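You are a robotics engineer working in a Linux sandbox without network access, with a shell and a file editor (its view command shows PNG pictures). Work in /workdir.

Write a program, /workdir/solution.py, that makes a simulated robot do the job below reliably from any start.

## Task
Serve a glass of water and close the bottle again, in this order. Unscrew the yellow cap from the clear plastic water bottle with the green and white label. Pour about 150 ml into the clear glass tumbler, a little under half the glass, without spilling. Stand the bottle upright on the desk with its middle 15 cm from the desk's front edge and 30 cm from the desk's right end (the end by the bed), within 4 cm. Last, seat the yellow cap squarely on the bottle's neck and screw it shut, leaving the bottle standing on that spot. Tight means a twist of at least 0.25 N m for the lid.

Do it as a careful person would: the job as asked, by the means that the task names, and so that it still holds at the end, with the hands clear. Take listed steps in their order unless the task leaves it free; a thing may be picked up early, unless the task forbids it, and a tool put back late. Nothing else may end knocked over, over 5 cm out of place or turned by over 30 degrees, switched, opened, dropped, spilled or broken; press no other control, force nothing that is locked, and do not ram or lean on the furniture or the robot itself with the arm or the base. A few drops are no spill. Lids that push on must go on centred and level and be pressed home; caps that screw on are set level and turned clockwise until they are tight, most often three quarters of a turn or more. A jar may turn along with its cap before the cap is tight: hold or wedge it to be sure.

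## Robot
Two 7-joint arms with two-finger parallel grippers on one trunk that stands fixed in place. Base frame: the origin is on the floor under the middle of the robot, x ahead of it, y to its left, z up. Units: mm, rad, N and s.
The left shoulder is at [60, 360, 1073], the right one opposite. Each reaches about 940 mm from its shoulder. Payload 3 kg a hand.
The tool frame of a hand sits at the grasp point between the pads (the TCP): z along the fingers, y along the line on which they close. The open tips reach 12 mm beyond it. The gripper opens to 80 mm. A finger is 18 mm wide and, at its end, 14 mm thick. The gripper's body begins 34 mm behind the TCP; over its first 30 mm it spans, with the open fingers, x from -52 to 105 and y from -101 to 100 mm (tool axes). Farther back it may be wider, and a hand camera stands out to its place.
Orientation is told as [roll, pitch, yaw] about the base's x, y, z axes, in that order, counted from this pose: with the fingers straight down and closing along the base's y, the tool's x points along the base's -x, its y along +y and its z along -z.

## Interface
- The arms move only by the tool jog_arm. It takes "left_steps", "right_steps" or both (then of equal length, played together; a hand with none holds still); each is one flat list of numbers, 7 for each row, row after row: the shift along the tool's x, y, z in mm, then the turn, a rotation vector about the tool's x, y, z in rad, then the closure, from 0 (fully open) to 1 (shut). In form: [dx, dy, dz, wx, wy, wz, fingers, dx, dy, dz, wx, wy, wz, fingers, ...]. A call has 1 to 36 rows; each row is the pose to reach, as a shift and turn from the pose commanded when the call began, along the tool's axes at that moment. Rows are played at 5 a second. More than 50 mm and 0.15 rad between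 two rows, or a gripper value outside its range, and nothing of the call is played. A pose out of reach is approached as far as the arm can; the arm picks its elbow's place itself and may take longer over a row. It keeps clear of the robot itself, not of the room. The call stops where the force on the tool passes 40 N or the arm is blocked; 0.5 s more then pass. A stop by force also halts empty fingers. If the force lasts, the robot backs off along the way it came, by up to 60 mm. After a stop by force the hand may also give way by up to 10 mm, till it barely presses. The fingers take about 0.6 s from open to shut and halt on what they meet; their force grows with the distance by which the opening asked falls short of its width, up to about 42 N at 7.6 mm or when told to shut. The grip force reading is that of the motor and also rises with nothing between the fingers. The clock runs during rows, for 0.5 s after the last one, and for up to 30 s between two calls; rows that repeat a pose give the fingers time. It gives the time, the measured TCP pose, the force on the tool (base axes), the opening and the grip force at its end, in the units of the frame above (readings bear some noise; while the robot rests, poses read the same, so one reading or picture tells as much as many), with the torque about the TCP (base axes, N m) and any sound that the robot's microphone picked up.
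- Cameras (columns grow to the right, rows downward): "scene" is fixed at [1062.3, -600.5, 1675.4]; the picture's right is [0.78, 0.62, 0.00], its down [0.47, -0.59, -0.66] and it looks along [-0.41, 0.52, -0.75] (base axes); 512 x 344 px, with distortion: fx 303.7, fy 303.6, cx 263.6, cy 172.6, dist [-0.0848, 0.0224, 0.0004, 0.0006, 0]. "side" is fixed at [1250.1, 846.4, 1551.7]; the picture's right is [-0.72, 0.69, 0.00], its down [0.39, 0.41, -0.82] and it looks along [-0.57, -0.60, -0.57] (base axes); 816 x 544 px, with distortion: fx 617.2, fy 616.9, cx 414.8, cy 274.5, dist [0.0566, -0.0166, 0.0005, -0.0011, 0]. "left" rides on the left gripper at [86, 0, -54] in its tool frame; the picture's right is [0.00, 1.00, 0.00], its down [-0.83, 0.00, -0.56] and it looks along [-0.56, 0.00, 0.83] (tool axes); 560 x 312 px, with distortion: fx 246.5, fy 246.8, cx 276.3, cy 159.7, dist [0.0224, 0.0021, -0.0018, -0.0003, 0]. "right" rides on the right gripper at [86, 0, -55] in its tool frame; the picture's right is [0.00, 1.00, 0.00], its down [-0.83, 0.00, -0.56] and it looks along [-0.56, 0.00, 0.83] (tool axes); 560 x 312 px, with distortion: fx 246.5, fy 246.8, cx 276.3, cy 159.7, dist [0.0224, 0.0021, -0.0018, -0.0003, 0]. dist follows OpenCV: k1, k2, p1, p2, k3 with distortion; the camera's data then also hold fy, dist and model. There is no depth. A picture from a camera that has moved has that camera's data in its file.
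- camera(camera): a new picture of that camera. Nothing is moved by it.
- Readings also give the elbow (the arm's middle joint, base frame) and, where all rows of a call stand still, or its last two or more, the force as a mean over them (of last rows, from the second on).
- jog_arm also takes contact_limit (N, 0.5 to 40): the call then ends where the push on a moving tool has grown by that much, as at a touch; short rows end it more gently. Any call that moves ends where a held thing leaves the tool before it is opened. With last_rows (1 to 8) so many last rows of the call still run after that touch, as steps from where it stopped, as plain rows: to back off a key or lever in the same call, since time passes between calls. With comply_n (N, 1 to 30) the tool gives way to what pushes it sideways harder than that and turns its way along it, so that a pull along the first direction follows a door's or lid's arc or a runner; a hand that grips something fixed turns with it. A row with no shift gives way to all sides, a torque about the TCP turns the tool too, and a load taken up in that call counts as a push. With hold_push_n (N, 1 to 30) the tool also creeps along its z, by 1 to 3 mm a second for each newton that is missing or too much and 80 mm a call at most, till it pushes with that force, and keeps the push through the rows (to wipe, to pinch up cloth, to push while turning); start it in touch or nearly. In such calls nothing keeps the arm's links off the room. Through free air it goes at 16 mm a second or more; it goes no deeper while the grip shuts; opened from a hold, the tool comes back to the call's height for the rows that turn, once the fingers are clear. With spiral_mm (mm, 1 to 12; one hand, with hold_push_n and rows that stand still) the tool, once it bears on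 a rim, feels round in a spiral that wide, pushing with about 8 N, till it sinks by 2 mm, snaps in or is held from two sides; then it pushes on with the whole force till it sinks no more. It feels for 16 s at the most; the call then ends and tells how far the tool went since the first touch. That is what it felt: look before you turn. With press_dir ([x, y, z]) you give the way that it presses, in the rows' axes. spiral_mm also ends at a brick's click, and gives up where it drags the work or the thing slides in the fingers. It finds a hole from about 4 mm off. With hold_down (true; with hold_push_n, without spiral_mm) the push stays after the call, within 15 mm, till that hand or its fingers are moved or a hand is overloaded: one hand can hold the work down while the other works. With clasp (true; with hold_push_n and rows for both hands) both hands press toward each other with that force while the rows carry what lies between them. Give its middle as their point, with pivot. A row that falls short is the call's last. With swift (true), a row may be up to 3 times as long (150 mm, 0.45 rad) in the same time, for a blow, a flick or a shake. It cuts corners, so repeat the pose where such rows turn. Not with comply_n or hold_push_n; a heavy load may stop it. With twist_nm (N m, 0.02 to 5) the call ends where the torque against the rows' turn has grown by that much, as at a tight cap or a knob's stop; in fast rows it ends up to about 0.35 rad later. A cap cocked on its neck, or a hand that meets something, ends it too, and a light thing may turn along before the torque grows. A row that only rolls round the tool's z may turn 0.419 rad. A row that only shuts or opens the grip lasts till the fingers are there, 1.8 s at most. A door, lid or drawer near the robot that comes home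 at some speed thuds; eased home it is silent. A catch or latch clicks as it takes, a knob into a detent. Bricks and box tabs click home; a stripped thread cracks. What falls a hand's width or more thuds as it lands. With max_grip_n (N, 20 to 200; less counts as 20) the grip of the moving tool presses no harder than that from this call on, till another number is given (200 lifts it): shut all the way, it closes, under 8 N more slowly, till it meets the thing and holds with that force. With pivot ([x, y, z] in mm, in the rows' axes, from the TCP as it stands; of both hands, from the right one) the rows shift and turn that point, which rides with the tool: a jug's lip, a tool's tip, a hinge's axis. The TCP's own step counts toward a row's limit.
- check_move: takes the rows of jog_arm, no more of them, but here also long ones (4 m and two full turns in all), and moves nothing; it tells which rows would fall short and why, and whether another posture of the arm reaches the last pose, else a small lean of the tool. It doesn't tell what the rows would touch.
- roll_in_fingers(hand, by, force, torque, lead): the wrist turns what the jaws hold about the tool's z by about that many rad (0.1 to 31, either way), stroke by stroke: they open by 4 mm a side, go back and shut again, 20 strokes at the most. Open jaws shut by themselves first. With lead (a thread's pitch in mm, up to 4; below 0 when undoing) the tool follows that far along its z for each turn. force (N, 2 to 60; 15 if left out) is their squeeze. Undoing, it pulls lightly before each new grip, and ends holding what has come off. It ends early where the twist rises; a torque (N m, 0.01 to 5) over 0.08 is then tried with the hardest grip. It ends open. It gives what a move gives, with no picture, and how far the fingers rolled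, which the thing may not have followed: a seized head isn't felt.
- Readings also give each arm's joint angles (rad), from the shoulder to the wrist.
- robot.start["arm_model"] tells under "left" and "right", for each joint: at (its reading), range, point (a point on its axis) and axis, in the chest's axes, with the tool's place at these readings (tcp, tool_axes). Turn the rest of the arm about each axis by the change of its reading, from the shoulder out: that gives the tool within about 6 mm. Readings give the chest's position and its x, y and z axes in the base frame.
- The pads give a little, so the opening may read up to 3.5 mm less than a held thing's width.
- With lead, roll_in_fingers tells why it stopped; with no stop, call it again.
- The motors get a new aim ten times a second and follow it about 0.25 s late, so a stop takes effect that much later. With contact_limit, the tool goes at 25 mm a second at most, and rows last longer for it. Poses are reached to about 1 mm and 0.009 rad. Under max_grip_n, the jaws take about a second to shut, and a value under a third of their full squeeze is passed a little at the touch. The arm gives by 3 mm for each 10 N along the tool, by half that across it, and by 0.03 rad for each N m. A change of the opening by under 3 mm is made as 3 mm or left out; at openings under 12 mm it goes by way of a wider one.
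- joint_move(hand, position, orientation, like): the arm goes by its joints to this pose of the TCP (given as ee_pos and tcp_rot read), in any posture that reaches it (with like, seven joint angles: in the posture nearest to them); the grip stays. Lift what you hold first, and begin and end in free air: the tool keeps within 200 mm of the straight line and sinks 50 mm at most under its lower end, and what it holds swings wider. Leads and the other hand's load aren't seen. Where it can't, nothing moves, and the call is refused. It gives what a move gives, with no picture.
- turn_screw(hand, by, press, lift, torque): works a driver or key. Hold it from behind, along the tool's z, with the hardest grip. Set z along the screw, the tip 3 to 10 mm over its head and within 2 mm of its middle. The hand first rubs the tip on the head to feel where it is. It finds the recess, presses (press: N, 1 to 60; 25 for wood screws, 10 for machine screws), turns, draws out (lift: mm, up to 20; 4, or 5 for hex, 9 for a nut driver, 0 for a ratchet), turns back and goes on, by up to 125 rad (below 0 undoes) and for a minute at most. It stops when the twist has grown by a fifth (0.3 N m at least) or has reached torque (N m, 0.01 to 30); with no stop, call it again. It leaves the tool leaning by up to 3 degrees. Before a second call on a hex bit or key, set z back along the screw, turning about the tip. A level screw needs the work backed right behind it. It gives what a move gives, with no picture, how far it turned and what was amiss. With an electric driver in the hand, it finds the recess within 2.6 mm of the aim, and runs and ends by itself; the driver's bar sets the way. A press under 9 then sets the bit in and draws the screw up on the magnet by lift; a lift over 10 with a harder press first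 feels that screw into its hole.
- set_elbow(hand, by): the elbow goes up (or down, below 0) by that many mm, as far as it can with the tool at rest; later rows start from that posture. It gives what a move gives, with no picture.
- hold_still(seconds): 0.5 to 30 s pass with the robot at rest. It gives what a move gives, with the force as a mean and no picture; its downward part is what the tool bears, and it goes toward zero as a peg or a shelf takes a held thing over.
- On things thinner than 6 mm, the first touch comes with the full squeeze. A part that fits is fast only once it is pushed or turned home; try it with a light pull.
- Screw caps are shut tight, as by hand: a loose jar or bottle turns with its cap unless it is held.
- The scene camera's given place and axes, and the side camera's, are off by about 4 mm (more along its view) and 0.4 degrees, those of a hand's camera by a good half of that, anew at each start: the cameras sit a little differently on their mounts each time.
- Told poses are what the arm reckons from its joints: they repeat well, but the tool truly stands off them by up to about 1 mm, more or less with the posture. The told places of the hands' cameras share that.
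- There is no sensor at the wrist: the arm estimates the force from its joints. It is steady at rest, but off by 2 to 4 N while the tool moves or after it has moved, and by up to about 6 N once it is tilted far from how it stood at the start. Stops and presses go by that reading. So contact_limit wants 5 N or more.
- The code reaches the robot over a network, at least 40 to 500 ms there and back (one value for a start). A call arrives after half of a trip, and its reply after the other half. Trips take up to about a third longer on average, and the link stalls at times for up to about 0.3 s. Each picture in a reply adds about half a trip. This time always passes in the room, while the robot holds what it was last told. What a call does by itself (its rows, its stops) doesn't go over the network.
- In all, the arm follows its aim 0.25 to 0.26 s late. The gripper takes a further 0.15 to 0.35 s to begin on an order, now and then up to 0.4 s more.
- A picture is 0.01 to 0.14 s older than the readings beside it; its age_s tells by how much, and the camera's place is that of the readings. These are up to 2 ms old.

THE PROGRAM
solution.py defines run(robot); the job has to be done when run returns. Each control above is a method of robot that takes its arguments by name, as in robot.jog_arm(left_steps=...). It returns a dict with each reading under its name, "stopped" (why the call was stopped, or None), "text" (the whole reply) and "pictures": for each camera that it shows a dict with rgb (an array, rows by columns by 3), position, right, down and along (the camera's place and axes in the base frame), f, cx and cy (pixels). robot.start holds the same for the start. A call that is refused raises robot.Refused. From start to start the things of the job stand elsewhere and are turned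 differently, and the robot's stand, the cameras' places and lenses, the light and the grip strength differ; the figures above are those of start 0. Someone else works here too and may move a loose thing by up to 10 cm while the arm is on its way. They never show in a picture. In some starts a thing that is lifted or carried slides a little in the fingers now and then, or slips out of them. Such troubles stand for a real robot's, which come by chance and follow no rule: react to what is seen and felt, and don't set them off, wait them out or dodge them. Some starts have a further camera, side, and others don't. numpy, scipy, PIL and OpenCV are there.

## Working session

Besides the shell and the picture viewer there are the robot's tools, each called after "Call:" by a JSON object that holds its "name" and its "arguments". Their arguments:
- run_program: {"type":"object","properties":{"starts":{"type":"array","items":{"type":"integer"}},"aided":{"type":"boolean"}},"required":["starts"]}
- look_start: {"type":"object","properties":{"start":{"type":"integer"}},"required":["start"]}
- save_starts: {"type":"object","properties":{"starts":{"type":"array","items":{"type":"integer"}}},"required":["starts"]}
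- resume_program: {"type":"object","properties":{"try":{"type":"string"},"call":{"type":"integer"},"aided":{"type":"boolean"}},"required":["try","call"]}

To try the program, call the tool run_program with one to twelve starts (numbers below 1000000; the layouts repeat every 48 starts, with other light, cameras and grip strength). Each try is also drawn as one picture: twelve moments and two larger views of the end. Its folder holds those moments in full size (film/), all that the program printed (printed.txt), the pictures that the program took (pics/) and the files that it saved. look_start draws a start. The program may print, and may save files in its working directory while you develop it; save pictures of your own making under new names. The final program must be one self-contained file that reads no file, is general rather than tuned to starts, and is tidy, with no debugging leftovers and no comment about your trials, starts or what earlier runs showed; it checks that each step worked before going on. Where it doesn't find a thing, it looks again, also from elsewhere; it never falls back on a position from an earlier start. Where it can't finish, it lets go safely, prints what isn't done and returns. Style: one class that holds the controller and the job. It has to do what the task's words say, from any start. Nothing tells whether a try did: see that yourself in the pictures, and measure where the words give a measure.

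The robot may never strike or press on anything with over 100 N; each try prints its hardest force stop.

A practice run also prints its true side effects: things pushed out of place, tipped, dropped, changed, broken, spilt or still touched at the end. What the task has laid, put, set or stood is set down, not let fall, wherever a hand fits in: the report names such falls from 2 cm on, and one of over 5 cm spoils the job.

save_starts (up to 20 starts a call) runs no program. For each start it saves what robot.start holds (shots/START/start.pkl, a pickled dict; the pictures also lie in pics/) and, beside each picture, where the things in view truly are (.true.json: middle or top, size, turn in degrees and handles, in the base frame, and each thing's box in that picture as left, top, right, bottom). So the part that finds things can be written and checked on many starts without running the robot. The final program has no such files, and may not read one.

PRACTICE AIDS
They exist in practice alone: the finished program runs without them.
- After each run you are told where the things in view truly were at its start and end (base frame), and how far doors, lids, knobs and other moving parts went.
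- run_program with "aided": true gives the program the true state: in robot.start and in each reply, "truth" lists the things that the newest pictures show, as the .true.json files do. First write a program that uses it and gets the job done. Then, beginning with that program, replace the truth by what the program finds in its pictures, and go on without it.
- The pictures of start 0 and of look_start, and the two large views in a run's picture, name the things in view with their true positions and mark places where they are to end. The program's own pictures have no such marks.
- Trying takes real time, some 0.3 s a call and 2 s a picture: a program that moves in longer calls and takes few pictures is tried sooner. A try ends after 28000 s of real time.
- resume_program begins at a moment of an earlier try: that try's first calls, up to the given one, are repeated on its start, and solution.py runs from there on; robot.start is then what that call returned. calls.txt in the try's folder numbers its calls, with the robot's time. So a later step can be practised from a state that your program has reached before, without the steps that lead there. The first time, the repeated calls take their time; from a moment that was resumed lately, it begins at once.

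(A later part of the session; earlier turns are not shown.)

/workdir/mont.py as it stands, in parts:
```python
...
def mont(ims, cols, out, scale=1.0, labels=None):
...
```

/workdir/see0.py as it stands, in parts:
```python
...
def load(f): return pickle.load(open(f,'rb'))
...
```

```bash
cd /workdir && cat src/e_see.py src/f_job.py dev1.py build.py
```

```text
    # ---------------------------------------------------------------- seeing

    @staticmethod
    def project(picture, points):
        """The pixels (column, row) at which these points appear."""
        offsets = points - picture["position"]
        depth = np.maximum(offsets @ picture["along"], 1.0)
        x, y = np.clip(offsets @ picture["right"] / depth, -3, 3), np.clip(offsets @ picture["down"] / depth, -3, 3)
        k1, k2, p1, p2, k3 = picture.get("dist", np.zeros(5))
        r2 = x * x + y * y
        gain = 1 + r2 * (k1 + r2 * (k2 + r2 * k3))
        x, y = x * gain + 2 * p1 * x * y + p2 * (r2 + 2 * x * x), y * gain + p1 * (r2 + 2 * y * y) + 2 * p2 * x * y
        return np.stack([picture["cx"] + picture["f"] * x, picture["cy"] + picture.get("fy", picture["f"]) * y], -1)

    @staticmethod
    def sample(image, pixels):
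        """An image's values at these pixels; 0 outside of it."""
        flat = pixels.reshape(-1, 2).astype(np.float32)
        grid = np.concatenate([flat, np.zeros((-len(flat) % 1024, 2), np.float32)]).reshape(-1, 1024, 2)
        values = cv2.remap(image, grid, None, cv2.INTER_LINEAR, borderMode=cv2.BORDER_CONSTANT)
        return values.reshape((-1,) + image.shape[2:])[:len(flat)].reshape(pixels.shape[:-1] + image.shape[2:])

    @staticmethod
    def log_colours(picture, blur=0.7):
        return np.log(cv2.GaussianBlur(picture["rgb"].astype(np.float32), (0, 0), blur) + 25)

    def far_wall(self, picture):
        """The glass's far wall, unrolled: a row for each of LEVELS."""
        around = self.way(self.bearing(self.glass - picture["position"][:2]) + np.radians(np.linspace(-50, 50, 41)))
        radii = np.interp(LEVELS, [WELL_FLOOR, GLASS_HEIGHT], WELL_RADII)
        points = self.at_height(self.glass + radii[:, None, None] * around, LEVELS[:, None])
        return self.sample(self.log_colours(picture), self.project(picture, points))

    def water_level(self, wall, dry_wall):
        """How high the water stands: up to there the far wall looks otherwise than in the empty glass."""
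        change = wall - dry_wall
        edges = np.median(np.linalg.norm(change[4:] - change[:-4], axis=-1), 1)
        wet = np.cumsum((np.minimum(edges, 0.16) - 0.075) * (LEVELS[2:-2] > WELL_FLOOR - 2))
        return LEVELS[2 + np.argmax(wet)] - 1.5 if wet.max() > 0.25 else 0.0

    @staticmethod
    def volume(level):
        """The millilitres in the glass at this level."""
        low, high = WELL_RADII[0], np.interp(level, [WELL_FLOOR, GLASS_HEIGHT], WELL_RADII)
        return np.pi * max(level - WELL_FLOOR, 0) * (low * low + low * high + high * high) / 3000

    # ---------------------------------------------------------------- handling the bottle

    def go_right(self, position, yaws, lean=0.0):
        """Brings the right hand to a place, with the first of these yaws that leaves it room enough."""
        room, ways, _ = self.right_ways([(position, yaw, lean) for yaw in yaws])
        best = np.argmax(np.minimum(room, 10) - 0.1 * np.arange(len(yaws)))
        if room[best] < 0:
            raise RuntimeError("the right hand finds no free way")
        self.travel(RIGHT, *ways[best], speed=240, turn_speed=0.7)
        return yaws[best]

    def park_right(self):
        self.go_right(self.shoulder[RIGHT] + [540, -20, 20], [0.9], 0.25)

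    def take_bottle(self, side):
        room, heading, posture, _ = self.plan_grasp(side)
        high, behind, _ = self.approach_poses(self.bottle, heading)
        self.swing(LEFT, high, posture)
        self.check_glass()
        self.travel(LEFT, behind)
        self.close_in(heading)

    def close_in(self, heading):
        self.bottle = self.sight_bottle()
        at_bottle, axes = self.upright_pose(self.bottle, heading)
        self.travel(LEFT, (at_bottle - np.append(55 * self.way(heading), -3), axes), speed=90)
        self.bottle = self.sight_bottle()
        self.travel(LEFT, self.upright_pose(self.bottle, heading), speed=50)
        self.heading = heading
        self.grip(LEFT, 1.0, BOTTLE_GRIP_N)
        if not self.holds_bottle():
            raise RuntimeError("no bottle")
        self.holding = True
        self.note_hold()

    def retake_bottle(self):
        self.grip(LEFT, 0.0)
        self.holding, self.slide = False, 0.0
        self.bottle = self.sight_bottle()
        self.travel(LEFT, *self.plan_retreat(), speed=90)
        self.take_bottle(self.arm_side())

    def carry(self, place, heading):
        for _ in range(3):
            self.check_glass()
            positions, axes = self.plan_route(place, heading)
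            stopped = self.move(LEFT, (positions[0], axes[0]), speed=45)
            self.check_hold()
            stopped = stopped or self.glide(LEFT, positions, axes, 80, 0.35)
            self.check_hold()
            if not stopped:
                self.heading = heading
                return
            self.retake_bottle()
        raise RuntimeError("the bottle keeps slipping")

    def stand(self, place):
        self.move(LEFT, self.upright_pose(place, self.heading, 12), speed=45)
        self.move(LEFT, self.upright_pose(place, self.heading, -7), speed=15, contact_limit=5)
        self.bottle = place
        self.grip(LEFT, 0.0)
        self.slide = 0.0
        self.travel(LEFT, self.upright_pose(place, self.heading), speed=30)
        self.check_hold()
        self.grip(LEFT, 1.0, BOTTLE_GRIP_N)
        self.note_hold()

    def cap_yaws(self):
        """Yaws at which the right camera sees the neck past the left hand and the wrist can turn both ways."""
        middle = self.bearing(self.bottle - self.shoulder[RIGHT][:2]) + 0.4
        yaws = middle + self.wrap(self.heading + np.radians([90, -90, 120, -120, 60, -60]) - middle)
        return yaws[np.argsort(np.abs(yaws - middle) + [0, 0, 0.8, 0.8, 1.0, 1.0])]

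    def put_cap_down(self):
        place = self.plan_cap_rest()
        own = self.bearing(self.commanded[RIGHT][0] - self.shoulder[RIGHT]) - self.joints(RIGHT)[6]
        yaws = sorted([-0.6, 0.2, 1.0, 1.8, 2.6], key=lambda yaw: abs(yaw - own))
        path = self.plan_cap_route(self.at_height(place, 24), yaws)
        if not self.glide(RIGHT, *path, 170, 0.7):
            self.sight_neck()
            self.shift(RIGHT, -15 * UP, speed=15, contact_limit=5)
        self.grip(RIGHT, 0.3)
        self.shift(RIGHT, 60 * UP, speed=90)
        self.cap = self.find_cap()

    def fetch_cap(self):
        for _ in range(3):
            self.closure[RIGHT] = 0.3
            yaws = self.cap_yaws()[0] + np.radians([0, 30, -30, 60, -60, 90, -90])
            self.go_right(self.at_height(self.cap, 160), yaws)
            self.cap = self.find_cap()
            yaw = self.go_right(self.at_height(self.cap, 50), yaws)
            self.cap = self.find_cap()
            self.travel(RIGHT, (self.at_height(self.cap, 28), self.from_above(yaw)), speed=60)
            self.move(RIGHT, (self.at_height(self.cap, 13.5), self.from_above(yaw)), speed=25, contact_limit=8)
            self.find_cap()
            self.grip(RIGHT, 1.0, CAP_GRIP_N)
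            self.sight_neck()
            if self.holds_cap():
                path = self.plan_cap_route(self.at_height(self.bottle, CAP_HOLD_HEIGHT + 42), self.cap_yaws())
                if not self.glide(RIGHT, *path, 170, 0.7):
                    return
            self.grip(RIGHT, 0.3)
            self.cap = self.find_cap()
        raise RuntimeError("the cap cannot be picked up")

    # ---------------------------------------------------------------- the job

    def open_bottle(self):
        self.park_right()
        self.take_bottle(self.choose_side())
        _, place, heading, _ = self.plan_work_spot(self.joints(LEFT))
        if np.linalg.norm(place - self.bottle) > 1 or self.gap_to_glass(self.arm_balls(LEFT, self.joints(LEFT))) < 5:
            self.carry(place, heading)
            self.stand(place)
        self.closure[RIGHT] = 0.35
        yaw = self.go_right(self.at_height(self.bottle, CAP_HOLD_HEIGHT + 35), self.cap_yaws())
        place = self.sight_cap()
        self.travel(RIGHT, (self.at_height(place, CAP_HOLD_HEIGHT + 18), self.from_above(yaw)), speed=60)
        self.travel(RIGHT, (self.at_height(place, CAP_HOLD_HEIGHT), self.from_above(yaw)), speed=25, contact_limit=8)
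        self.sight_cap()
        for _ in range(3):
            _, why = self.roll(-9.0, 1.5, -THREAD_PITCH)
            if self.holds_cap():
                break
        else:
            raise RuntimeError("the cap does not come off")
        self.grip(RIGHT, 1.0, CAP_GRIP_N)
        stopped = self.shift(RIGHT, 30 * UP, speed=35)
        self.sight_neck()
        if stopped:
            self.grip(RIGHT, 0.3)
            self.cap = self.find_cap()
        else:
            self.put_cap_down()

    def pour(self):
        _, plan, postures = self.plan_pour(self.joints(LEFT))
        start = self.held_bottle(*[pose[0] for pose in self.pour_poses(plan, np.zeros(1))[:2]])[0][:2]
        route = self.follow(LEFT, self.joints(LEFT), *[path[None, ::4] for path in self.plan_route(start, plan[0])])[0][0]
        way = self.plan_view(self.at_height(self.glass, 50), 0.45, 240, np.vstack([route, postures[::2]]))
        self.closure[RIGHT] = 0.0
        self.travel(RIGHT, *way, speed=240, turn_speed=0.7)
        self.carry(start, plan[0])
        self.check_glass()
        tilt = np.radians(56)
        self.glide(LEFT, *self.pour_poses(plan, np.linspace(0, tilt, 30))[:2], 90, 0.3)
        self.check_hold()
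        tilt = self.meter(plan, tilt)
        self.glide(LEFT, *self.pour_poses(plan, np.linspace(tilt, 0, 40))[:2], 120, 0.5)
        self.check_hold()
        self.check_glass()

    def stand_on_spot(self):
        self.park_right()
        _, place, heading, _ = self.plan_final_spot(self.joints(LEFT))
        self.carry(place, heading)
        self.stand(place)

    def close_bottle(self):
        self.fetch_cap()
        self.shift(RIGHT, self.sight_neck() - 18 * UP, speed=50)
        self.shift(RIGHT, self.sight_neck(), speed=20)
        self.sight_neck()
        self.shift(RIGHT, -28 * UP, speed=12, contact_limit=5)
        self.sight_neck()
        self.roll(12.0, TIGHT_NM, THREAD_PITCH)
        self.sight_cap()
        self.shift(RIGHT, 50 * UP, speed=60)
        self.grip(LEFT, 0.0)
        self.holding = False
        self.travel(LEFT, *self.plan_retreat(), speed=90)
        self.sight_cap()
        self.park_right()

    def serve(self):
        self.survey()
        self.open_bottle()
        self.pour()
        self.stand_on_spot()
        self.close_bottle()


def run(robot):
    WaterServer(robot).serve()
import pickle, sys, traceback
np.set_printoptions(precision=1,suppress=True,linewidth=200)
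LOG=open('log.txt','w')
def log(*a): print(*a,file=LOG,flush=True)
class Base(WaterServer):
    def __init__(s,robot):
        s.truth={};s.n=0;super().__init__(robot)
    def take_reply(s,r,resync=()):
        for t in (r.get('truth') or []):
            o=s.truth.get(t['name'])
            if o and t['name']=='tumbler' and np.linalg.norm(np.subtract(o['centre'],t['centre']))>1.8: log('!! GLASS MOVED',o['centre'],t['centre'],s.state.get('t'))
            s.truth[t['name']]=t
        x=' | '.join(l for l in r['text'].split('\n') if not l.startswith(('left_','right_','chest','t:','left joints','right joints')))
        if x and 't' in r: log('   t',r['t'],x[:230],'L',r['left_ee_pos'],r['left_grip_width'],'R',r['right_ee_pos'],r['right_grip_width'])
        return super().take_reply(r,resync)
    def picture(s,c,tag=None):
        p=super().picture(c);tag=tag or sys._getframe(1).f_code.co_name;s.n+=1
        pickle.dump(dict(pic=p,st={k:v for k,v in s.state.items() if k not in('text','truth','arm_model')},truth={k:v for k,v in s.truth.items() if k in('water bottle','tumbler','lid','front desk strip')},slide=s.slide,hold=s.held_bottle(*s.pose(LEFT))),open(f'{s.n:03d}_{tag}_{c}.pkl','wb'))
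        return p
    def tc(s,n): return np.array(s.truth[n]['centre'])
    def inhand(s):
        f,A=s.held_bottle(*s.pose(LEFT));return A.T@(s.tc('water bottle')-f)-[0,0,106.5],s.truth['water bottle']['tilt'],round(np.degrees(np.arccos(A[2,2])),1)
    def capinhand(s):
        p,A=s.pose(RIGHT);return A.T@(s.tc('lid')-p),s.truth['lid']['tilt'],round(np.degrees(np.arccos(-A[2,2])),1)
class Aided(Base):
    def survey(s):
        s.corner=np.array(s.truth['front desk strip']['top'][:2])-[135,665];s.glass=s.tc('tumbler')[:2];s.bottle=s.tc('water bottle')[:2]
        s.travel(RIGHT,(np.array([650.,-120,1160]),s.from_above(0.)),speed=240);s.picture(RIGHT)
        s.travel(LEFT,(np.array([650.,270,1190]),s.from_above(0.)),speed=240);s.picture(LEFT)
        s.travel(RIGHT,(np.array([770.,-250,1130]),s.from_above(-1.4)),speed=240,turn_speed=.7);s.picture(RIGHT,'corner')
        s.travel(LEFT,(np.array([500.,420,1200]),s.from_above(0.)),speed=240)
        seen=[]
        for k in range(2):
            way=s.plan_view(s.at_height(s.glass,50),0.95,290,unlike=seen)
            if way: s.travel(RIGHT,*way,speed=240,turn_speed=.7);seen.append(s.picture(RIGHT,'close')['position'])
        s.glass=s.tc('tumbler')[:2];s.bottle=s.tc('water bottle')[:2]
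    def sight_bottle(s):
        s.picture(LEFT);b=s.tc('water bottle')[:2]
        if np.linalg.norm(b-s.bottle)>3: log('!! BOTTLE MOVED',s.bottle,b,s.state['t'],s.truth['water bottle']['tilt'])
        if s.truth['water bottle']['tilt']>10: raise RuntimeError('bottle down')
        return b
    def note_hold(s): s.picture(LEFT);log('hold',s.state['t'],*s.inhand(),s.opening(LEFT),s.state['left_finger_force'])
    def check_hold(s):
        s.picture(LEFT);h=s.inhand();log('chk ',s.state['t'],*h,s.opening(LEFT),np.round(s.joints(LEFT),2).tolist())
        if h[0][2]<-3 and s.holds_bottle(): s.slide-=h[0][2];log('!! SLIDE',s.slide)
    def sight_cap(s): s.picture(RIGHT);log('cap ',s.state['t'],s.tc('lid'),s.truth['lid']['tilt'],s.tc('water bottle'),s.truth['water bottle']['tilt'],s.pose(RIGHT)[0]);return s.tc('lid')[:2]
    def find_cap(s):
        if s.tc('lid')[2]>800 or s.pose(RIGHT)[0][2]>980: s.picture('scene')
        s.picture(RIGHT);c=s.tc('lid');log('find',s.state['t'],c,s.truth['lid']['tilt'],s.pose(RIGHT)[0])
        if s.cap is not None and np.linalg.norm(c[:2]-s.cap)>3: log('!! CAP MOVED',s.cap,c)
        if s.truth['lid']['tilt']>10 or abs(c[2]-786)>3: log('!! CAP ODD',s.truth['lid'])
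        return c[:2]
    def sight_neck(s):
        s.picture(RIGHT);d=s.tc('water bottle')-s.tc('lid');log('neck',s.state['t'],d,*s.capinhand(),s.tc('water bottle'),s.truth['water bottle']['tilt']);return d*[1,1,0]
    def check_glass(s): s.picture(RIGHT);s.glass=s.tc('tumbler')[:2]
    def meter(s,plan,tilt):
        dry=s.far_wall(s.picture(RIGHT,'m'));data=[];v=0;rests=[25,85];prev=0;tp=s.state['t']
        def look(kind):
            wall=s.far_wall(s.picture(RIGHT,'m'));lv=s.water_level(wall,dry);F=s.state['left_mean force'][2] if kind=='rest' else None
            data.append((s.state['t'],np.degrees(tilt),kind,lv,F,s.n));log('pour',s.state['t'],round(np.degrees(tilt),1),kind,lv,round(s.volume(lv)),F,*s.inhand());return s.volume(lv)
        while tilt<np.radians(96):
            step=np.radians((3 if tilt<np.radians(70) else 2) if v==0 else 1.4 if v<85 else .7)
            if s.play(LEFT,*s.pour_poses(plan,tilt+step*np.array([.5,1]))[:2]): break
            tilt+=step;prev=v;v=look('move')
            if rests and rests[0]<v<125:
                rests.pop(0)
                for k in range(3):
                    s.take_reply(s.robot.hold_still(seconds=.6));prev=v;v=look('rest')
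                    if v>135: break
            if v+max(0,v-prev)*.9>146: break
        pickle.dump(data,open('meter.pkl','wb'));s.dry=dry;return tilt
    def stand_on_spot(s):
        lv=s.water_level(s.far_wall(s.picture(RIGHT,'final')),s.dry);log('FINAL',lv,s.volume(lv));super().stand_on_spot()
def run(robot):
    try: Aided(robot).serve();print('finished')
    except Exception: log(traceback.format_exc());print(traceback.format_exc()[-300:])
import sys
parts=['a_head','b_geom','c_ctrl','d_plan','e_see','f_job']
import os
src=''.join(open(f'src/{p}.py').read() for p in parts if os.path.exists(f'src/{p}.py'))
open('core.py','w').write(src)
open('solution.py','w').write(src+''.join('\n\n'+open(f).read() for f in sys.argv[1:]))
```

```bash
cd /workdir && cat see0.py t4.py t5.py offl.py mock.py mk.sh x1.py x2.py mont.py pk.py; ls runs/010_start10 runs/011_start6 shots/3 shots/3/pics 2>/dev/null | head -150
```

```text
import numpy as np, cv2, pickle, glob, os
from scipy import ndimage
def project(p,P):
    d=P-p['position'];z=np.maximum(d@p['along'],1e-3);x=d@p['right']/z;y=d@p['down']/z
    k1,k2,p1,p2,k3=p.get('dist',np.zeros(5));r=x*x+y*y;g=1+r*(k1+r*(k2+r*k3))
    return np.stack([p['cx']+p['f']*(x*g+2*p1*x*y+p2*(r+2*x*x)),p['cy']+p.get('fy',p['f'])*(y*g+p1*(r+2*y*y)+2*p2*x*y)],-1)
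def samp(im,uv):
    sh=uv.shape[:-1];m=uv.reshape(-1,2)
    if im.ndim==2: return ndimage.map_coordinates(im,m.T[::-1],order=1,mode='nearest').reshape(sh)
    return np.stack([ndimage.map_coordinates(im[...,c],m.T[::-1],order=1,mode='nearest') for c in range(im.shape[2])],-1).reshape(sh+(-1,))
def load(f): return pickle.load(open(f,'rb'))
def circ(c,r,z,n=60):
    a=np.arange(n)*2*np.pi/n;return np.stack([c[0]+r*np.cos(a),c[1]+r*np.sin(a),np.full(n,780.+z)],-1)
def crop(p,P,w=70,s=5):
    u,v=project(p,np.array(P,float));M=np.array([[s,0,s*(w-u)],[0,s,s*(w-v)]]);return cv2.warpAffine(p['rgb'][...,::-1],M,(2*w*s,2*w*s),flags=cv2.INTER_CUBIC),lambda Q:project(p,Q)@M[:,:2].T+M[:,2]
def dots(im,uv,col):
    for u,v in uv.reshape(-1,2): cv2.circle(im,(int(round(u)),int(round(v))),1,col,-1)
def wall_map(p,g):
    b=np.arctan2(*(g[:2]-p['position'][:2])[::-1]);a=b+np.radians(np.linspace(-50,50,41));h=np.arange(0,76,0.5)[:,None]
    r=29.5+(h-9)*0.095
    P=np.stack(np.broadcast_arrays(g[0]+r*np.cos(a),g[1]+r*np.sin(a),780+h),-1)
    return h[:,0],samp(np.log(cv2.GaussianBlur(p['rgb'].astype(np.float32),(0,0),0.7)+25),project(p,P))
from see0 import *
import core
from core import *
W=WaterServer.__new__(WaterServer)
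out={};rows=[]
def wetness(wall,dry):
    ch=np.linalg.norm(wall-dry,axis=-1)
    return ch
for i in (1,2,3,4,7,9,10,12,15,19,31):
    D=load(f'runs/010_start{i}/meter.pkl');fs=sorted(glob.glob(f'runs/010_start{i}/*_m_right.pkl'))
    d0=load(fs[0]);W.glass=np.array(d0['truth']['tumbler']['centre'][:2])
    def wall(p): return W.far_wall(p)-np.median(W.log_colours(p)[::4,::4]-base[::4,::4],axis=(0,1))
    base=W.log_colours(d0['pic']);dry=wall(d0['pic']);lv=0;res=[];ims=[]
    for f,d in zip(fs[1:],D):
        dd=load(f);w=wall(dd['pic']);ch=np.linalg.norm(w-dry,axis=-1)
        sc=np.clip((ch-0.11)/0.06,-1,1).mean(1)*(LEVELS>WELL_FLOOR-3);cum=np.cumsum(sc)/2
        ok=(LEVELS>=lv-3)&(LEVELS<max(lv,WELL_FLOOR)+18)
        k=np.argmax(np.where(ok,cum,-1e9));lv=LEVELS[k]-1 if cum[k]>1 else 0
        if d[1]>74:
            im=cv2.resize(np.clip(ch[::-1]*800,0,255).astype(np.uint8),None,fx=2,fy=1)[...,None].repeat(3,2);y=int((79.5-lv)*2);cv2.line(im,(0,y),(12,y),(0,0,255),1);ims.append(im)
        fresh=LEVELS>(lv+7 if lv else (0 if d[1]<74 else 20));dry[fresh]=0.3*dry[fresh]+0.7*w[fresh]
        A=dd['hold'][1];res.append((d[0],np.degrees(np.arccos(A[2,2])),d[1],d[2],lv,d[4],dd['pic']['age_s']))
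    out[i]=res;print(i,' '.join(f"{r[2]:.0f}{r[3][0]}:{r[4]:.0f}" for r in res if r[2]>74))
    ims=ims[:19];ims+=[0*im]*(19-len(ims));rows.append(np.hstack(ims))
pickle.dump(out,open('levels.pkl','wb'));cv2.imwrite('view/a.png',np.vstack(rows))
import pickle,numpy as np
from scipy import optimize
np.set_printoptions(precision=2,suppress=True,linewidth=200)
L=pickle.load(open('levels.pkl','rb'));ids=list(L)
def vol(l,s,fl):
    lo,hi=30.5,np.interp(l,[10.5,92],[30.5,37.5]);return s*np.pi*(l-fl)*(lo*lo+lo*hi+hi*hi)/3000
def sim(R,t0,k,c,p,col):
    T=[R[0][0]-3];A=[R[0][col]]
    for r in R:
        if r[3]=='move': T+=[r[0]-.75,r[0]-.35];A+=[A[-1],r[col]]
    ts=np.arange(R[0][0],R[-1][0]+1,.1);a=np.interp(ts,T,A);V=np.zeros(len(ts));v=0
    for j in range(len(ts)):
        e=k*(a[j]-t0)-v
        if e>0: v+=.1*c*(e/40)**p
        V[j]=v
    return ts,V
for col in (1,2):
  def res(x,show=False):
    k,c,p,s,fl=x[:5];out=[]
    for i,t0 in zip(ids,x[5:]):
        R=L[i];ts,V=sim(R,t0,k,c,p,col)
        e=[(vol(r[4],s,fl)-np.interp(r[0]+.1,ts,V)) for r in R if 16<r[4]<66]
        w=[((b[5]-a[5])*102-(np.interp(b[0]-.45,ts,V)-np.interp(a[0]-.45,ts,V))) for a,b in zip(R,R[1:]) if a[5] is not None and b[5] is not None]
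        out+=list(np.array(e)/4)+list(np.array(w)/2)
        if show: print(i,round(t0,1),np.round(e).astype(int),np.round(w,0))
    return out
  f=optimize.least_squares(res,[19,10,1.3,1,10.5]+[78]*len(ids));J=f.jac;print(f.x[:5],np.sqrt(np.diag(np.linalg.inv(J.T@J)))[:5],f.cost);res(f.x,col==2)
  print([round(vol(l,*f.x[3:5])) for l in (40,50,52,54,56,58,92)])
import pickle, json, glob, numpy as np, time, sys
import core
from core import *
np.set_printoptions(precision=2,suppress=True,linewidth=200)
class Fake:
    def __init__(s,i): s.start=pickle.load(open(f'shots/{i}/start.pkl','rb'))
def truth(i):
    th={}
    for f in glob.glob(f'shots/{i}/pics/*.true.json'):
        for t in json.load(open(f))['things']: th[t['name']]=t
    return np.array(th['water bottle']['centre'][:2]),np.array(th['tumbler']['centre'][:2]),np.array(th['front desk strip']['top'][:2])-[135,665]
def make(i):
    w=WaterServer(Fake(i));w.bottle,w.glass,w.corner=truth(i);return w
if __name__=='__main__':
  for i in range(36):
    w=make(i);t=time.time();s=f'{i:2d} '
    for side in (1,-1):
        g=w.plan_grasp(side);k=w.plan_work_spot(g[3]);p=w.plan_pour(k[3]);f=w.plan_final_spot(p[2][0])
        h=w.pour_poses(p[1],np.radians([70.,85]))[2]-92
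        s+=f'| {side:+d} g{g[0]:4.0f} w{k[0]:4.0f} p{p[0]:4.0f} ({np.degrees(p[1][0]):4.0f} {np.degrees(p[1][1]):.0f} {p[1][2]:2.0f} h{h[0]:3.0f}{h[1]:3.0f}) f{f[0]:4.0f} off{np.linalg.norm(f[1]-w.corner-SPOT_FROM_CORNER):3.0f} '
    print(s,f'{time.time()-t:.1f}s')
"""kinematic stand-in for the robot: checks flow, reach and clearances; no physics, no real pictures"""
import pickle, numpy as np, sys, time, traceback, importlib
from scipy.spatial.transform import Rotation
import core
from core import *
from offl import truth
class Refused(Exception): pass
class Mock:
    Refused=Refused
    def __init__(m,i,events=None):
        m.start=pickle.load(open(f'shots/{i}/start.pkl','rb'));m.w=w=WaterServer(m)
        m.bottle,w.glass,w.corner=truth(i);m.bottle=m.bottle.astype(float)
        m.q={h:w.joints(h) for h in(LEFT,RIGHT)};m.cmd={h:w.pose(h) for h in m.q};m.open={h:80. for h in m.q}
        m.off={h:w.pose(h)[0]-w.links(h,m.q[h])[3] for h in m.q}
        m.t=0;m.calls=0;m.foot=w.at_height(m.bottle,0);m.axes=np.eye(3);m.bheld=None;m.cheld=None;m.capon=True;m.cap=None;m.capaxes=np.eye(3)
        m.worst={};m.vol=0;m.onset=np.radians(77);m.events=events or {};m.notes=[]
        m.start.update(m.reply(None))
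    def pose(m,h):
        f,_,_,t=m.w.links(h,m.q[h]);return t+m.off[h],f[6]
    def cappos(m): return m.foot+m.axes[:,2]*210 if m.capon else m.cap
    def truth(m):
        tl=lambda A:round(np.degrees(np.arccos(np.clip(A[2,2],-1,1))))
        return [dict(name='water bottle',centre=list(m.foot+m.axes[:,2]*106.5),tilt=tl(m.axes)),dict(name='tumbler',centre=[*m.w.glass,826.],tilt=0),dict(name='lid',centre=list(m.cappos()),tilt=tl(m.axes if m.capon else m.capaxes)),dict(name='front desk strip',top=[*(m.w.corner+[135,665]),780])]
    def reply(m,stop,**k):
        m.calls+=1;r=dict(stopped=stop,text=stop or '',t=round(m.t,1),truth=m.truth(),**k)
        for h in m.q:
            p,A=m.pose(h);r[h+'_ee_pos']=np.round(p,1).tolist();r[h+'_tcp_rot']=Rotation.from_matrix(A@FINGERS_DOWN).as_euler('xyz').tolist();r[h+'_joint angles']=m.q[h].tolist();r[h+'_grip_width']=m.open[h];r[h+'_finger_force']=0;r[h+'_contact_force']=[0,0,0];r[h+'_mean force']=[0,0,m.vol/102]
        return r
    def note(m,k,v):
        if v<m.worst.get(k,(1e9,))[0]:
            f=sys._getframe();names=[]
            while f: names.append(f.f_code.co_name);f=f.f_back
            m.worst[k]=(round(float(v)),'<'.join([n for n in names if n not in('note','step','jog_arm','play','move','travel','glide','shift','serve','run','<module>','go','joint_move','swing')][:2]))
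    def step(m,h):
        w=m.w;p,A=m.pose(h)
        if h==LEFT and m.bheld: m.foot=p+A@m.bheld[0];m.axes=A@m.bheld[1]
        if h==RIGHT and m.cheld: m.cap=p+A@m.cheld[0];m.capaxes=A@m.cheld[1];m.note('capedge',(m.cap[:2]-w.corner).min());m.note('capglass',np.linalg.norm(m.cap[:2]-w.glass))
        B=w.arm_balls(h,m.q[h]);B[:,:3]+=m.off[h];o=RIGHT if h==LEFT else LEFT;O=w.arm_balls(o,m.q[o]);O[:,:3]+=m.off[o];bb=w.placed(BOTTLE_BALLS,m.foot,m.axes)
        m.note(h[0]+'desk',w.gap_to_desk(B));m.note(h[0]+'glass',w.gap_to_glass(B));m.note('arms',w.gap_between(B,O));m.note('bglass',w.gap_to_glass(bb))
        m.note(h[0]+'bottle',w.gap_between(np.delete(B,[28,29,30,31],0),bb))
    def flow(m,dt):
        m.t+=dt;tilt=np.arccos(np.clip(m.axes[2,2],-1,1));eq=np.degrees(tilt-m.onset)*19
        if eq>m.vol and not m.capon: m.vol+=(eq-m.vol)*(1-np.exp(-dt/3.5))
    def fingers(m,h,c):
        p,A=m.pose(h);want=80*(1-c)
        if h==LEFT:
            near=np.linalg.norm(np.cross(p-m.foot,m.axes[:,2]))<14
            if want<60 and (m.bheld or near): m.bheld=m.bheld or (A.T@(m.foot-p),A.T@m.axes);m.open[h]=58.;return
            if m.bheld: m.bheld=None;m.note('drop',780-m.foot[2]);m.foot[2]=780;m.axes=np.eye(3)
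        if not(h==LEFT and not m.capon and False):
            near=np.linalg.norm(p-m.cappos())<14 and h==RIGHT
            if want<32 and near:
                if not m.capon: m.cheld=m.cheld or (A.T@(m.cap-p),A.T@m.capaxes)
                m.open[h]=30.7;return
            if h==RIGHT and m.cheld: m.cheld=None;m.note('capdrop',786.5-m.cap[2]);m.cap[2]=786.5;m.capaxes=np.eye(3)*np.sign(m.capaxes[2,2])
        m.open[h]=want
    def jog_arm(m,left_steps=None,right_steps=None,contact_limit=None,**k):
        h=LEFT if left_steps else RIGHT;rows=np.array(left_steps or right_steps).reshape(-1,7);assert len(rows)<=36
        p0,A0=m.cmd[h];P=p0+rows[:,:3]@A0.T;AA=A0@Rotation.from_rotvec(rows[:,3:6]).as_matrix();pp,pa=p0,A0;stop=None
        for p,A in zip(P,AA):
            if np.linalg.norm(p-pp)>50.01 or Rotation.from_matrix(A@pa.T).magnitude()>.1501: raise Refused('row too long')
            pp,pa=p,A
        for n,(p,A,c) in enumerate(zip(P,AA,rows[:,6])):
            q,miss=m.w.follow(h,m.q[h],(p-m.off[h])[None,None],A[None,None]);m.q[h]=q[0,0];m.note(h[0]+'miss',-miss[0,0]);m.cmd[h]=(p,A);m.step(h);m.fingers(h,c);m.flow(.2)
            if contact_limit and (h==LEFT and m.bheld and m.foot[2]<779.5 or h==RIGHT and (p[2]<792.5 or m.cheld and np.linalg.norm(m.cap[:2]-m.foot[:2])<20 and m.cap[2]<993.5)): stop='the force on the tool changed by as much as was asked';break
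            stop=m.event(h)
            if stop: break
        m.flow(.9);return m.reply(stop)
    def event(m,h):
        e=m.events
        if h==RIGHT and m.cheld and 'cap' in e:
            e['cap'][0]-=1
            if e['cap'][0]<0:
                _,d,flip=e.pop('cap');m.cheld=None;m.cap=np.append(m.cap[:2]+d,786.5);m.capaxes=np.diag([1.,flip,flip]);m.open[h]=5.;m.notes.append(f'cap fell at {m.cap[:2].round()}');return 'the held thing left the tool'
        if h==LEFT and m.bheld and 'bottle' in e and m.foot[2]>790 and m.axes[2,2]>.99:
            e['bottle']-=1
            if e['bottle']<0: e.pop('bottle');m.bheld=None;m.foot[2]=780;m.open[h]=5.;m.notes.append('bottle fell');return 'the held thing left the tool'
    def joint_move(m,hand,position,orientation,like=None):
        A=Rotation.from_euler('xyz',orientation).as_matrix()@FINGERS_DOWN;p=np.array(position)
        q,miss=m.w.follow(hand,np.array(like),np.repeat((p-m.off[hand])[None,None],4,1),np.repeat(A[None,None],4,1));m.note('swingmiss',-miss[0,-1])
        q0=m.q[hand]
        for s in np.linspace(0,1,12): m.q[hand]=q0+s*(q[0,-1]-q0);m.step(hand)
        m.cmd[hand]=m.pose(hand);m.flow(5);return m.reply(None)
    def roll_in_fingers(m,hand,by,force=15,torque=None,lead=None):
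        p,A=m.pose(hand);m.flow(25);m.note('capaim',-np.linalg.norm(p[:2]-m.foot[:2]))
        if by<0:
            m.cap=m.cappos();m.capon=False;m.cheld=(A.T@(m.cap-p),A.T);m.open[hand]=31.;goal=p+[0,0,8];dq=-1.9;why='it has come off its thread and is still held'
        else: m.cheld=None;m.capon=True;m.open[hand]=48.;goal=p-[0,0,3];dq=.6;why='the twist at the wrist rose to the torque asked for'
        m.q[hand][6]+=dq;m.q[hand]=m.w.follow(hand,m.q[hand],(goal-m.off[hand])[None,None],m.pose(hand)[1][None,None])[0][0,0];m.cmd[hand]=m.pose(hand);m.step(hand)
        return m.reply(why,**{'fingers rolled':by*.5})
    def hold_still(m,seconds): m.flow(seconds+.85);return m.reply(None)
    def camera(m,camera):
        m.flow(.35);m.calls+=1;p,A=m.pose(camera if camera in m.q else RIGHT)
        pic=dict(rgb=np.zeros((8,8,3),np.uint8),position=p+A@[86,0,-55],right=A@[0,1,0],down=A@[-.83,0,-.56],along=A@[-.56,0,.83],f=246.5,cx=276.,cy=160.)
        return dict(pictures={camera:pic},text='',truth=m.truth())
if __name__=='__main__':
    import os,io
    os.makedirs('/tmp/mock',exist_ok=True)
    src=open('solution.py').read().replace("open('log.txt'","open('/tmp/mock/log.txt'").replace("pickle.dump(","(lambda *a:0)(").replace("open(f'{s.n:03d}_{tag}_{c}.pkl','wb')","0").replace("open('meter.pkl','wb')","0")
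    S={};exec(compile(src,'solution.py','exec'),S)
    ev=eval(sys.argv[2]) if len(sys.argv)>2 else (lambda i:{})
    for i in eval(sys.argv[1]):
        m=Mock(i,ev(i));t=time.time()
        class T(S['Aided']):
            def water_level(s,*a): return np.interp(m.vol,[s.volume(h) for h in range(11,90)],range(11,90)) if m.vol>3 else 0.
        w=T(m)
        try: w.serve();res='ok'
        except Exception as e: res='FAIL '+repr(e)+' @'+'<'.join(f.name for f in traceback.extract_tb(e.__traceback__)[::-1][:4])
        lim=dict(ldesk=3,rdesk=-3,lglass=4,rglass=6,arms=2,bglass=6,lbottle=-6,rbottle=2,lmiss=-2,rmiss=-2,swingmiss=-2,capedge=45,capglass=70,drop=-4,capdrop=-5,capaim=-2)
        print(i,res,f't={m.t:.0f} calls={m.calls} cpu={time.time()-t:.0f} vol={m.vol:.0f} off={np.linalg.norm(m.foot[:2]-m.w.corner-SPOT_FROM_CORNER):.0f}',{k:v for k,v in m.worst.items() if v[0]<lim[k]},*m.notes,flush=True)
#!/bin/bash
cd /workdir
OMP_NUM_THREADS=1 python3 mock.py "range(0,36,2)" "${1:-lambda i:{\}}" > /tmp/m1.txt 2>&1 & OMP_NUM_THREADS=1 python3 mock.py "range(1,36,2)" "${1:-lambda i:{\}}" > /tmp/m2.txt 2>&1; wait
sort -n /tmp/m1.txt /tmp/m2.txt | grep -v ' ok .*{}' | cut -c1-330; echo "clean: $(cat /tmp/m1.txt /tmp/m2.txt | grep -c ' ok .*{}')"
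class Exp(Aided):
    def __init__(s,robot,i):
        st=pickle.load(open(f'/workdir/shots/{i}/start.pkl','rb'))
        for k in ('arm_model','chest position'): robot.start.setdefault(k,st[k])
        s.truth={};s.n=0;s.state={}
        if 'left_ee_pos' not in robot.start: robot.start.update(robot.hold_still(seconds=.5))
        WaterServer.__init__(s,robot)
        s.picture('scene');s.picture(LEFT);s.picture(RIGHT)
        if 'front desk strip' in s.truth: s.corner=np.array(s.truth['front desk strip']['top'][:2])-[135,665]
        s.glass=s.tc('tumbler')[:2];s.bottle=s.tc('water bottle')[:2]
        for h in (LEFT,RIGHT): s.closure[h]=1. if s.state[h+'_finger_force']>5 else 1-min(80,s.opening(h))/80
        s.holding=s.holds_bottle();s.heading=s.bearing(s.pose(LEFT)[1][:,2])
    def rest(s,sec=1.):
        r=s.take_reply(s.robot.hold_still(seconds=sec));return r['left_mean force'][2]
def run(robot):
  try:
    s=Exp(robot,6)
    def rep(tag): F=s.rest(.6);s.picture(LEFT);print(tag,s.state['t'],'open',s.opening(LEFT),'N',s.state['left_finger_force'],'Fz',F,*s.inhand())
    rep('start');at=s.commanded[LEFT]
    for f in (20,25):
        s.grip(LEFT,1.,f);rep(f'grip{f}')
        s.shift(LEFT,6*UP,speed=30);rep('up6');s.shift(LEFT,14*UP,speed=45);rep('up20')
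        s.move(LEFT,(at[0]+(1.5+s.inhand()[0][2]*-1)*UP,at[1]),speed=30);rep('up1');rep('up1');s.grip(LEFT,0.);rep('open');rep('open');s.move(LEFT,at,speed=30)
    for f in (28,32,36,40,50):
        s.grip(LEFT,1.,f);rep(f'grip{f}')
  except Exception: print(traceback.format_exc()[-600:])
import sys, cv2, numpy as np
def mont(ims, cols, out, scale=1.0, labels=None):
    h=max(i.shape[0] for i in ims); w=max(i.shape[1] for i in ims)
    rows=(len(ims)+cols-1)//cols
    M=np.zeros((rows*h,cols*w,3),np.uint8)
    for k,im in enumerate(ims):
        r,c=divmod(k,cols); M[r*h:r*h+im.shape[0],c*w:c*w+im.shape[1]]=im
        if labels: cv2.putText(M,str(labels[k]),(c*w+4,r*h+18),cv2.FONT_HERSHEY_SIMPLEX,0.6,(0,255,255),2)
    if scale!=1: M=cv2.resize(M,None,fx=scale,fy=scale,interpolation=cv2.INTER_AREA if scale<1 else cv2.INTER_CUBIC)
    cv2.imwrite(out,M)
if __name__=='__main__':
    out,cols,scale=sys.argv[1],int(sys.argv[2]),float(sys.argv[3])
    fs=sys.argv[4:]
    mont([cv2.imread(f) for f in fs],cols,out,scale,[f.replace('shots/','').replace('/pics/','/').replace('.png','')[-22:] for f in fs])
import pickle,cv2,numpy as np
from mont import mont
def L(run,n): return pickle.load(open(f'runs/{run}/{n}.pkl','rb'))
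def G(run,n): return L(run,n)['pic']['rgb'][...,::-1].copy()
runs/010_start10:
001_survey_right.pkl
002_survey_left.pkl
003_corner_right.pkl
004_close_right.pkl
005_close_right.pkl
006_check_glass_right.pkl
007_sight_bottle_left.pkl
008_sight_bottle_left.pkl
009_note_hold_left.pkl
010_check_glass_right.pkl
011_check_hold_left.pkl
012_check_hold_left.pkl
013_check_hold_left.pkl
014_note_hold_left.pkl
015_sight_cap_right.pkl
016_sight_cap_right.pkl
017_sight_neck_right.pkl
018_sight_neck_right.pkl
019_find_cap_right.pkl
020_check_glass_right.pkl
021_check_hold_left.pkl
022_check_hold_left.pkl
023_check_glass_right.pkl
024_check_hold_left.pkl
025_m_right.pkl
026_m_right.pkl
027_m_right.pkl
028_m_right.pkl
029_m_right.pkl
030_m_right.pkl
031_m_right.pkl
032_m_right.pkl
033_m_right.pkl
034_m_right.pkl
035_m_right.pkl
036_m_right.pkl
037_m_right.pkl
038_m_right.pkl
039_m_right.pkl
040_m_right.pkl
041_m_right.pkl
042_m_right.pkl
043_m_right.pkl
044_m_right.pkl
045_m_right.pkl
046_m_right.pkl
047_check_hold_left.pkl
048_check_glass_right.pkl
049_final_right.pkl
050_check_glass_right.pkl
051_check_hold_left.pkl
052_check_hold_left.pkl
053_check_hold_left.pkl
054_note_hold_left.pkl
055_find_cap_right.pkl
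056_find_cap_right.pkl
057_find_cap_right.pkl
058_sight_neck_right.pkl
059_sight_neck_right.pkl
060_sight_neck_right.pkl
061_sight_neck_right.pkl
062_sight_neck_right.pkl
063_sight_cap_right.pkl
064_sight_cap_right.pkl
calls.txt
film
film.png
log.txt
meter.pkl
pics
printed.txt
solution.py

runs/011_start6:
001___init___scene.pkl
002___init___left.pkl
003___init___right.pkl
004_rep_left.pkl
005_rep_left.pkl
006_rep_left.pkl
007_rep_left.pkl
008_rep_left.pkl
009_rep_left.pkl
010_rep_left.pkl
011_rep_left.pkl
012_rep_left.pkl
013_rep_left.pkl
014_rep_left.pkl
015_rep_left.pkl
016_rep_left.pkl
017_rep_left.pkl
018_rep_left.pkl
019_rep_left.pkl
020_rep_left.pkl
021_rep_left.pkl
022_rep_left.pkl
023_rep_left.pkl
calls.txt
film
film.png
log.txt
pics
printed.txt
solution.py

shots/3:
pics
start.pkl

shots/3/pics:
000_left.json
000_left.png
000_left.true.json
000_right.json
000_right.png
000_right.true.json
000_scene.json
000_scene.png
000_scene.true.json
000_side.json
000_side.png
000_side.true.json
```

View /workdir/start0/pics/000_scene.png

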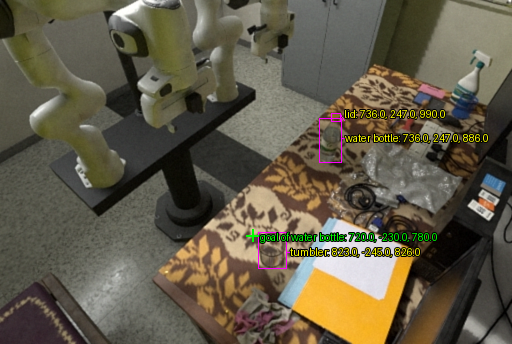

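View /workdir/start0/pics/000_side.png

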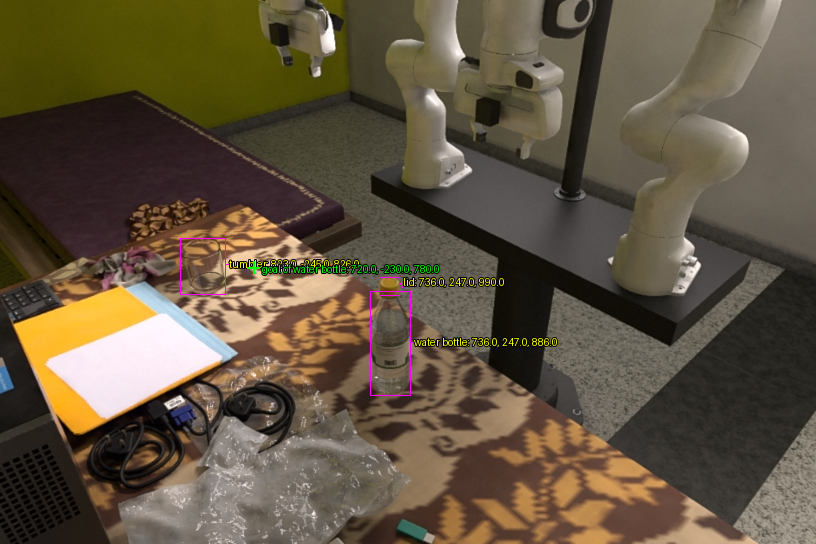

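```bash
cd /workdir && cat > m1.py <<'E'
import sys,glob,pickle,cv2,numpy as np
from mont import mont
pat,cols,sc=sys.argv[1],int(sys.argv[2]),float(sys.argv[3])
fs=[]
for p in pat.split(','): fs+=sorted(glob.glob('runs/'+p))
sel=eval(sys.argv[4]) if len(sys.argv)>4 else slice(None)
fs=fs[sel]
mont([pickle.load(open(f,'rb'))['pic']['rgb'][...,::-1].copy() for f in fs],cols,'view/a.png',sc,[f.split('start')[1].replace('.pkl','') for f in fs]);print(len(fs))
E
python3 m1.py '010_*/*survey_right.pkl' 3 1
```

```text
12
```

View /workdir/view/a.png

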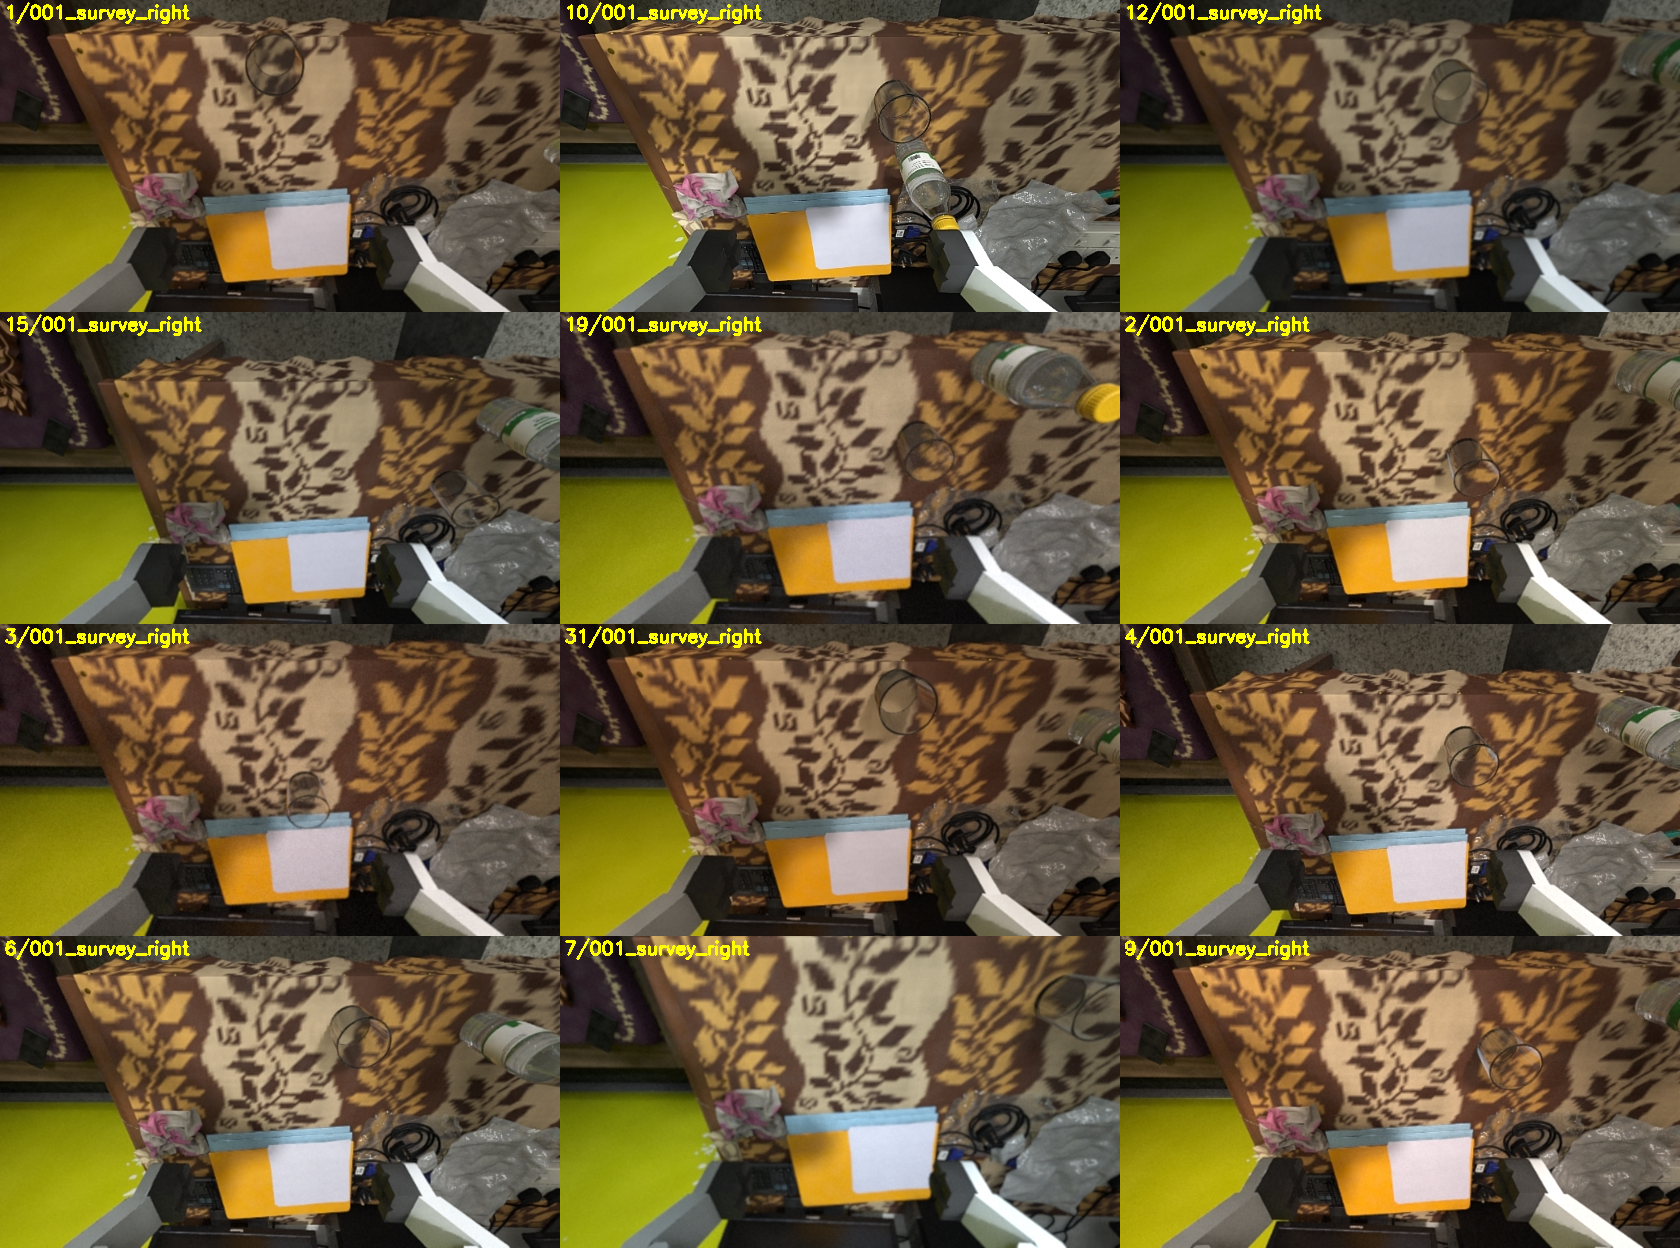

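```bash
cd /workdir && python3 m1.py '010_*/*survey_left.pkl' 3 1 && cp view/a.png view/b.png && python3 m1.py '010_*/*corner_right.pkl' 3 1
```

```text
12
12
```

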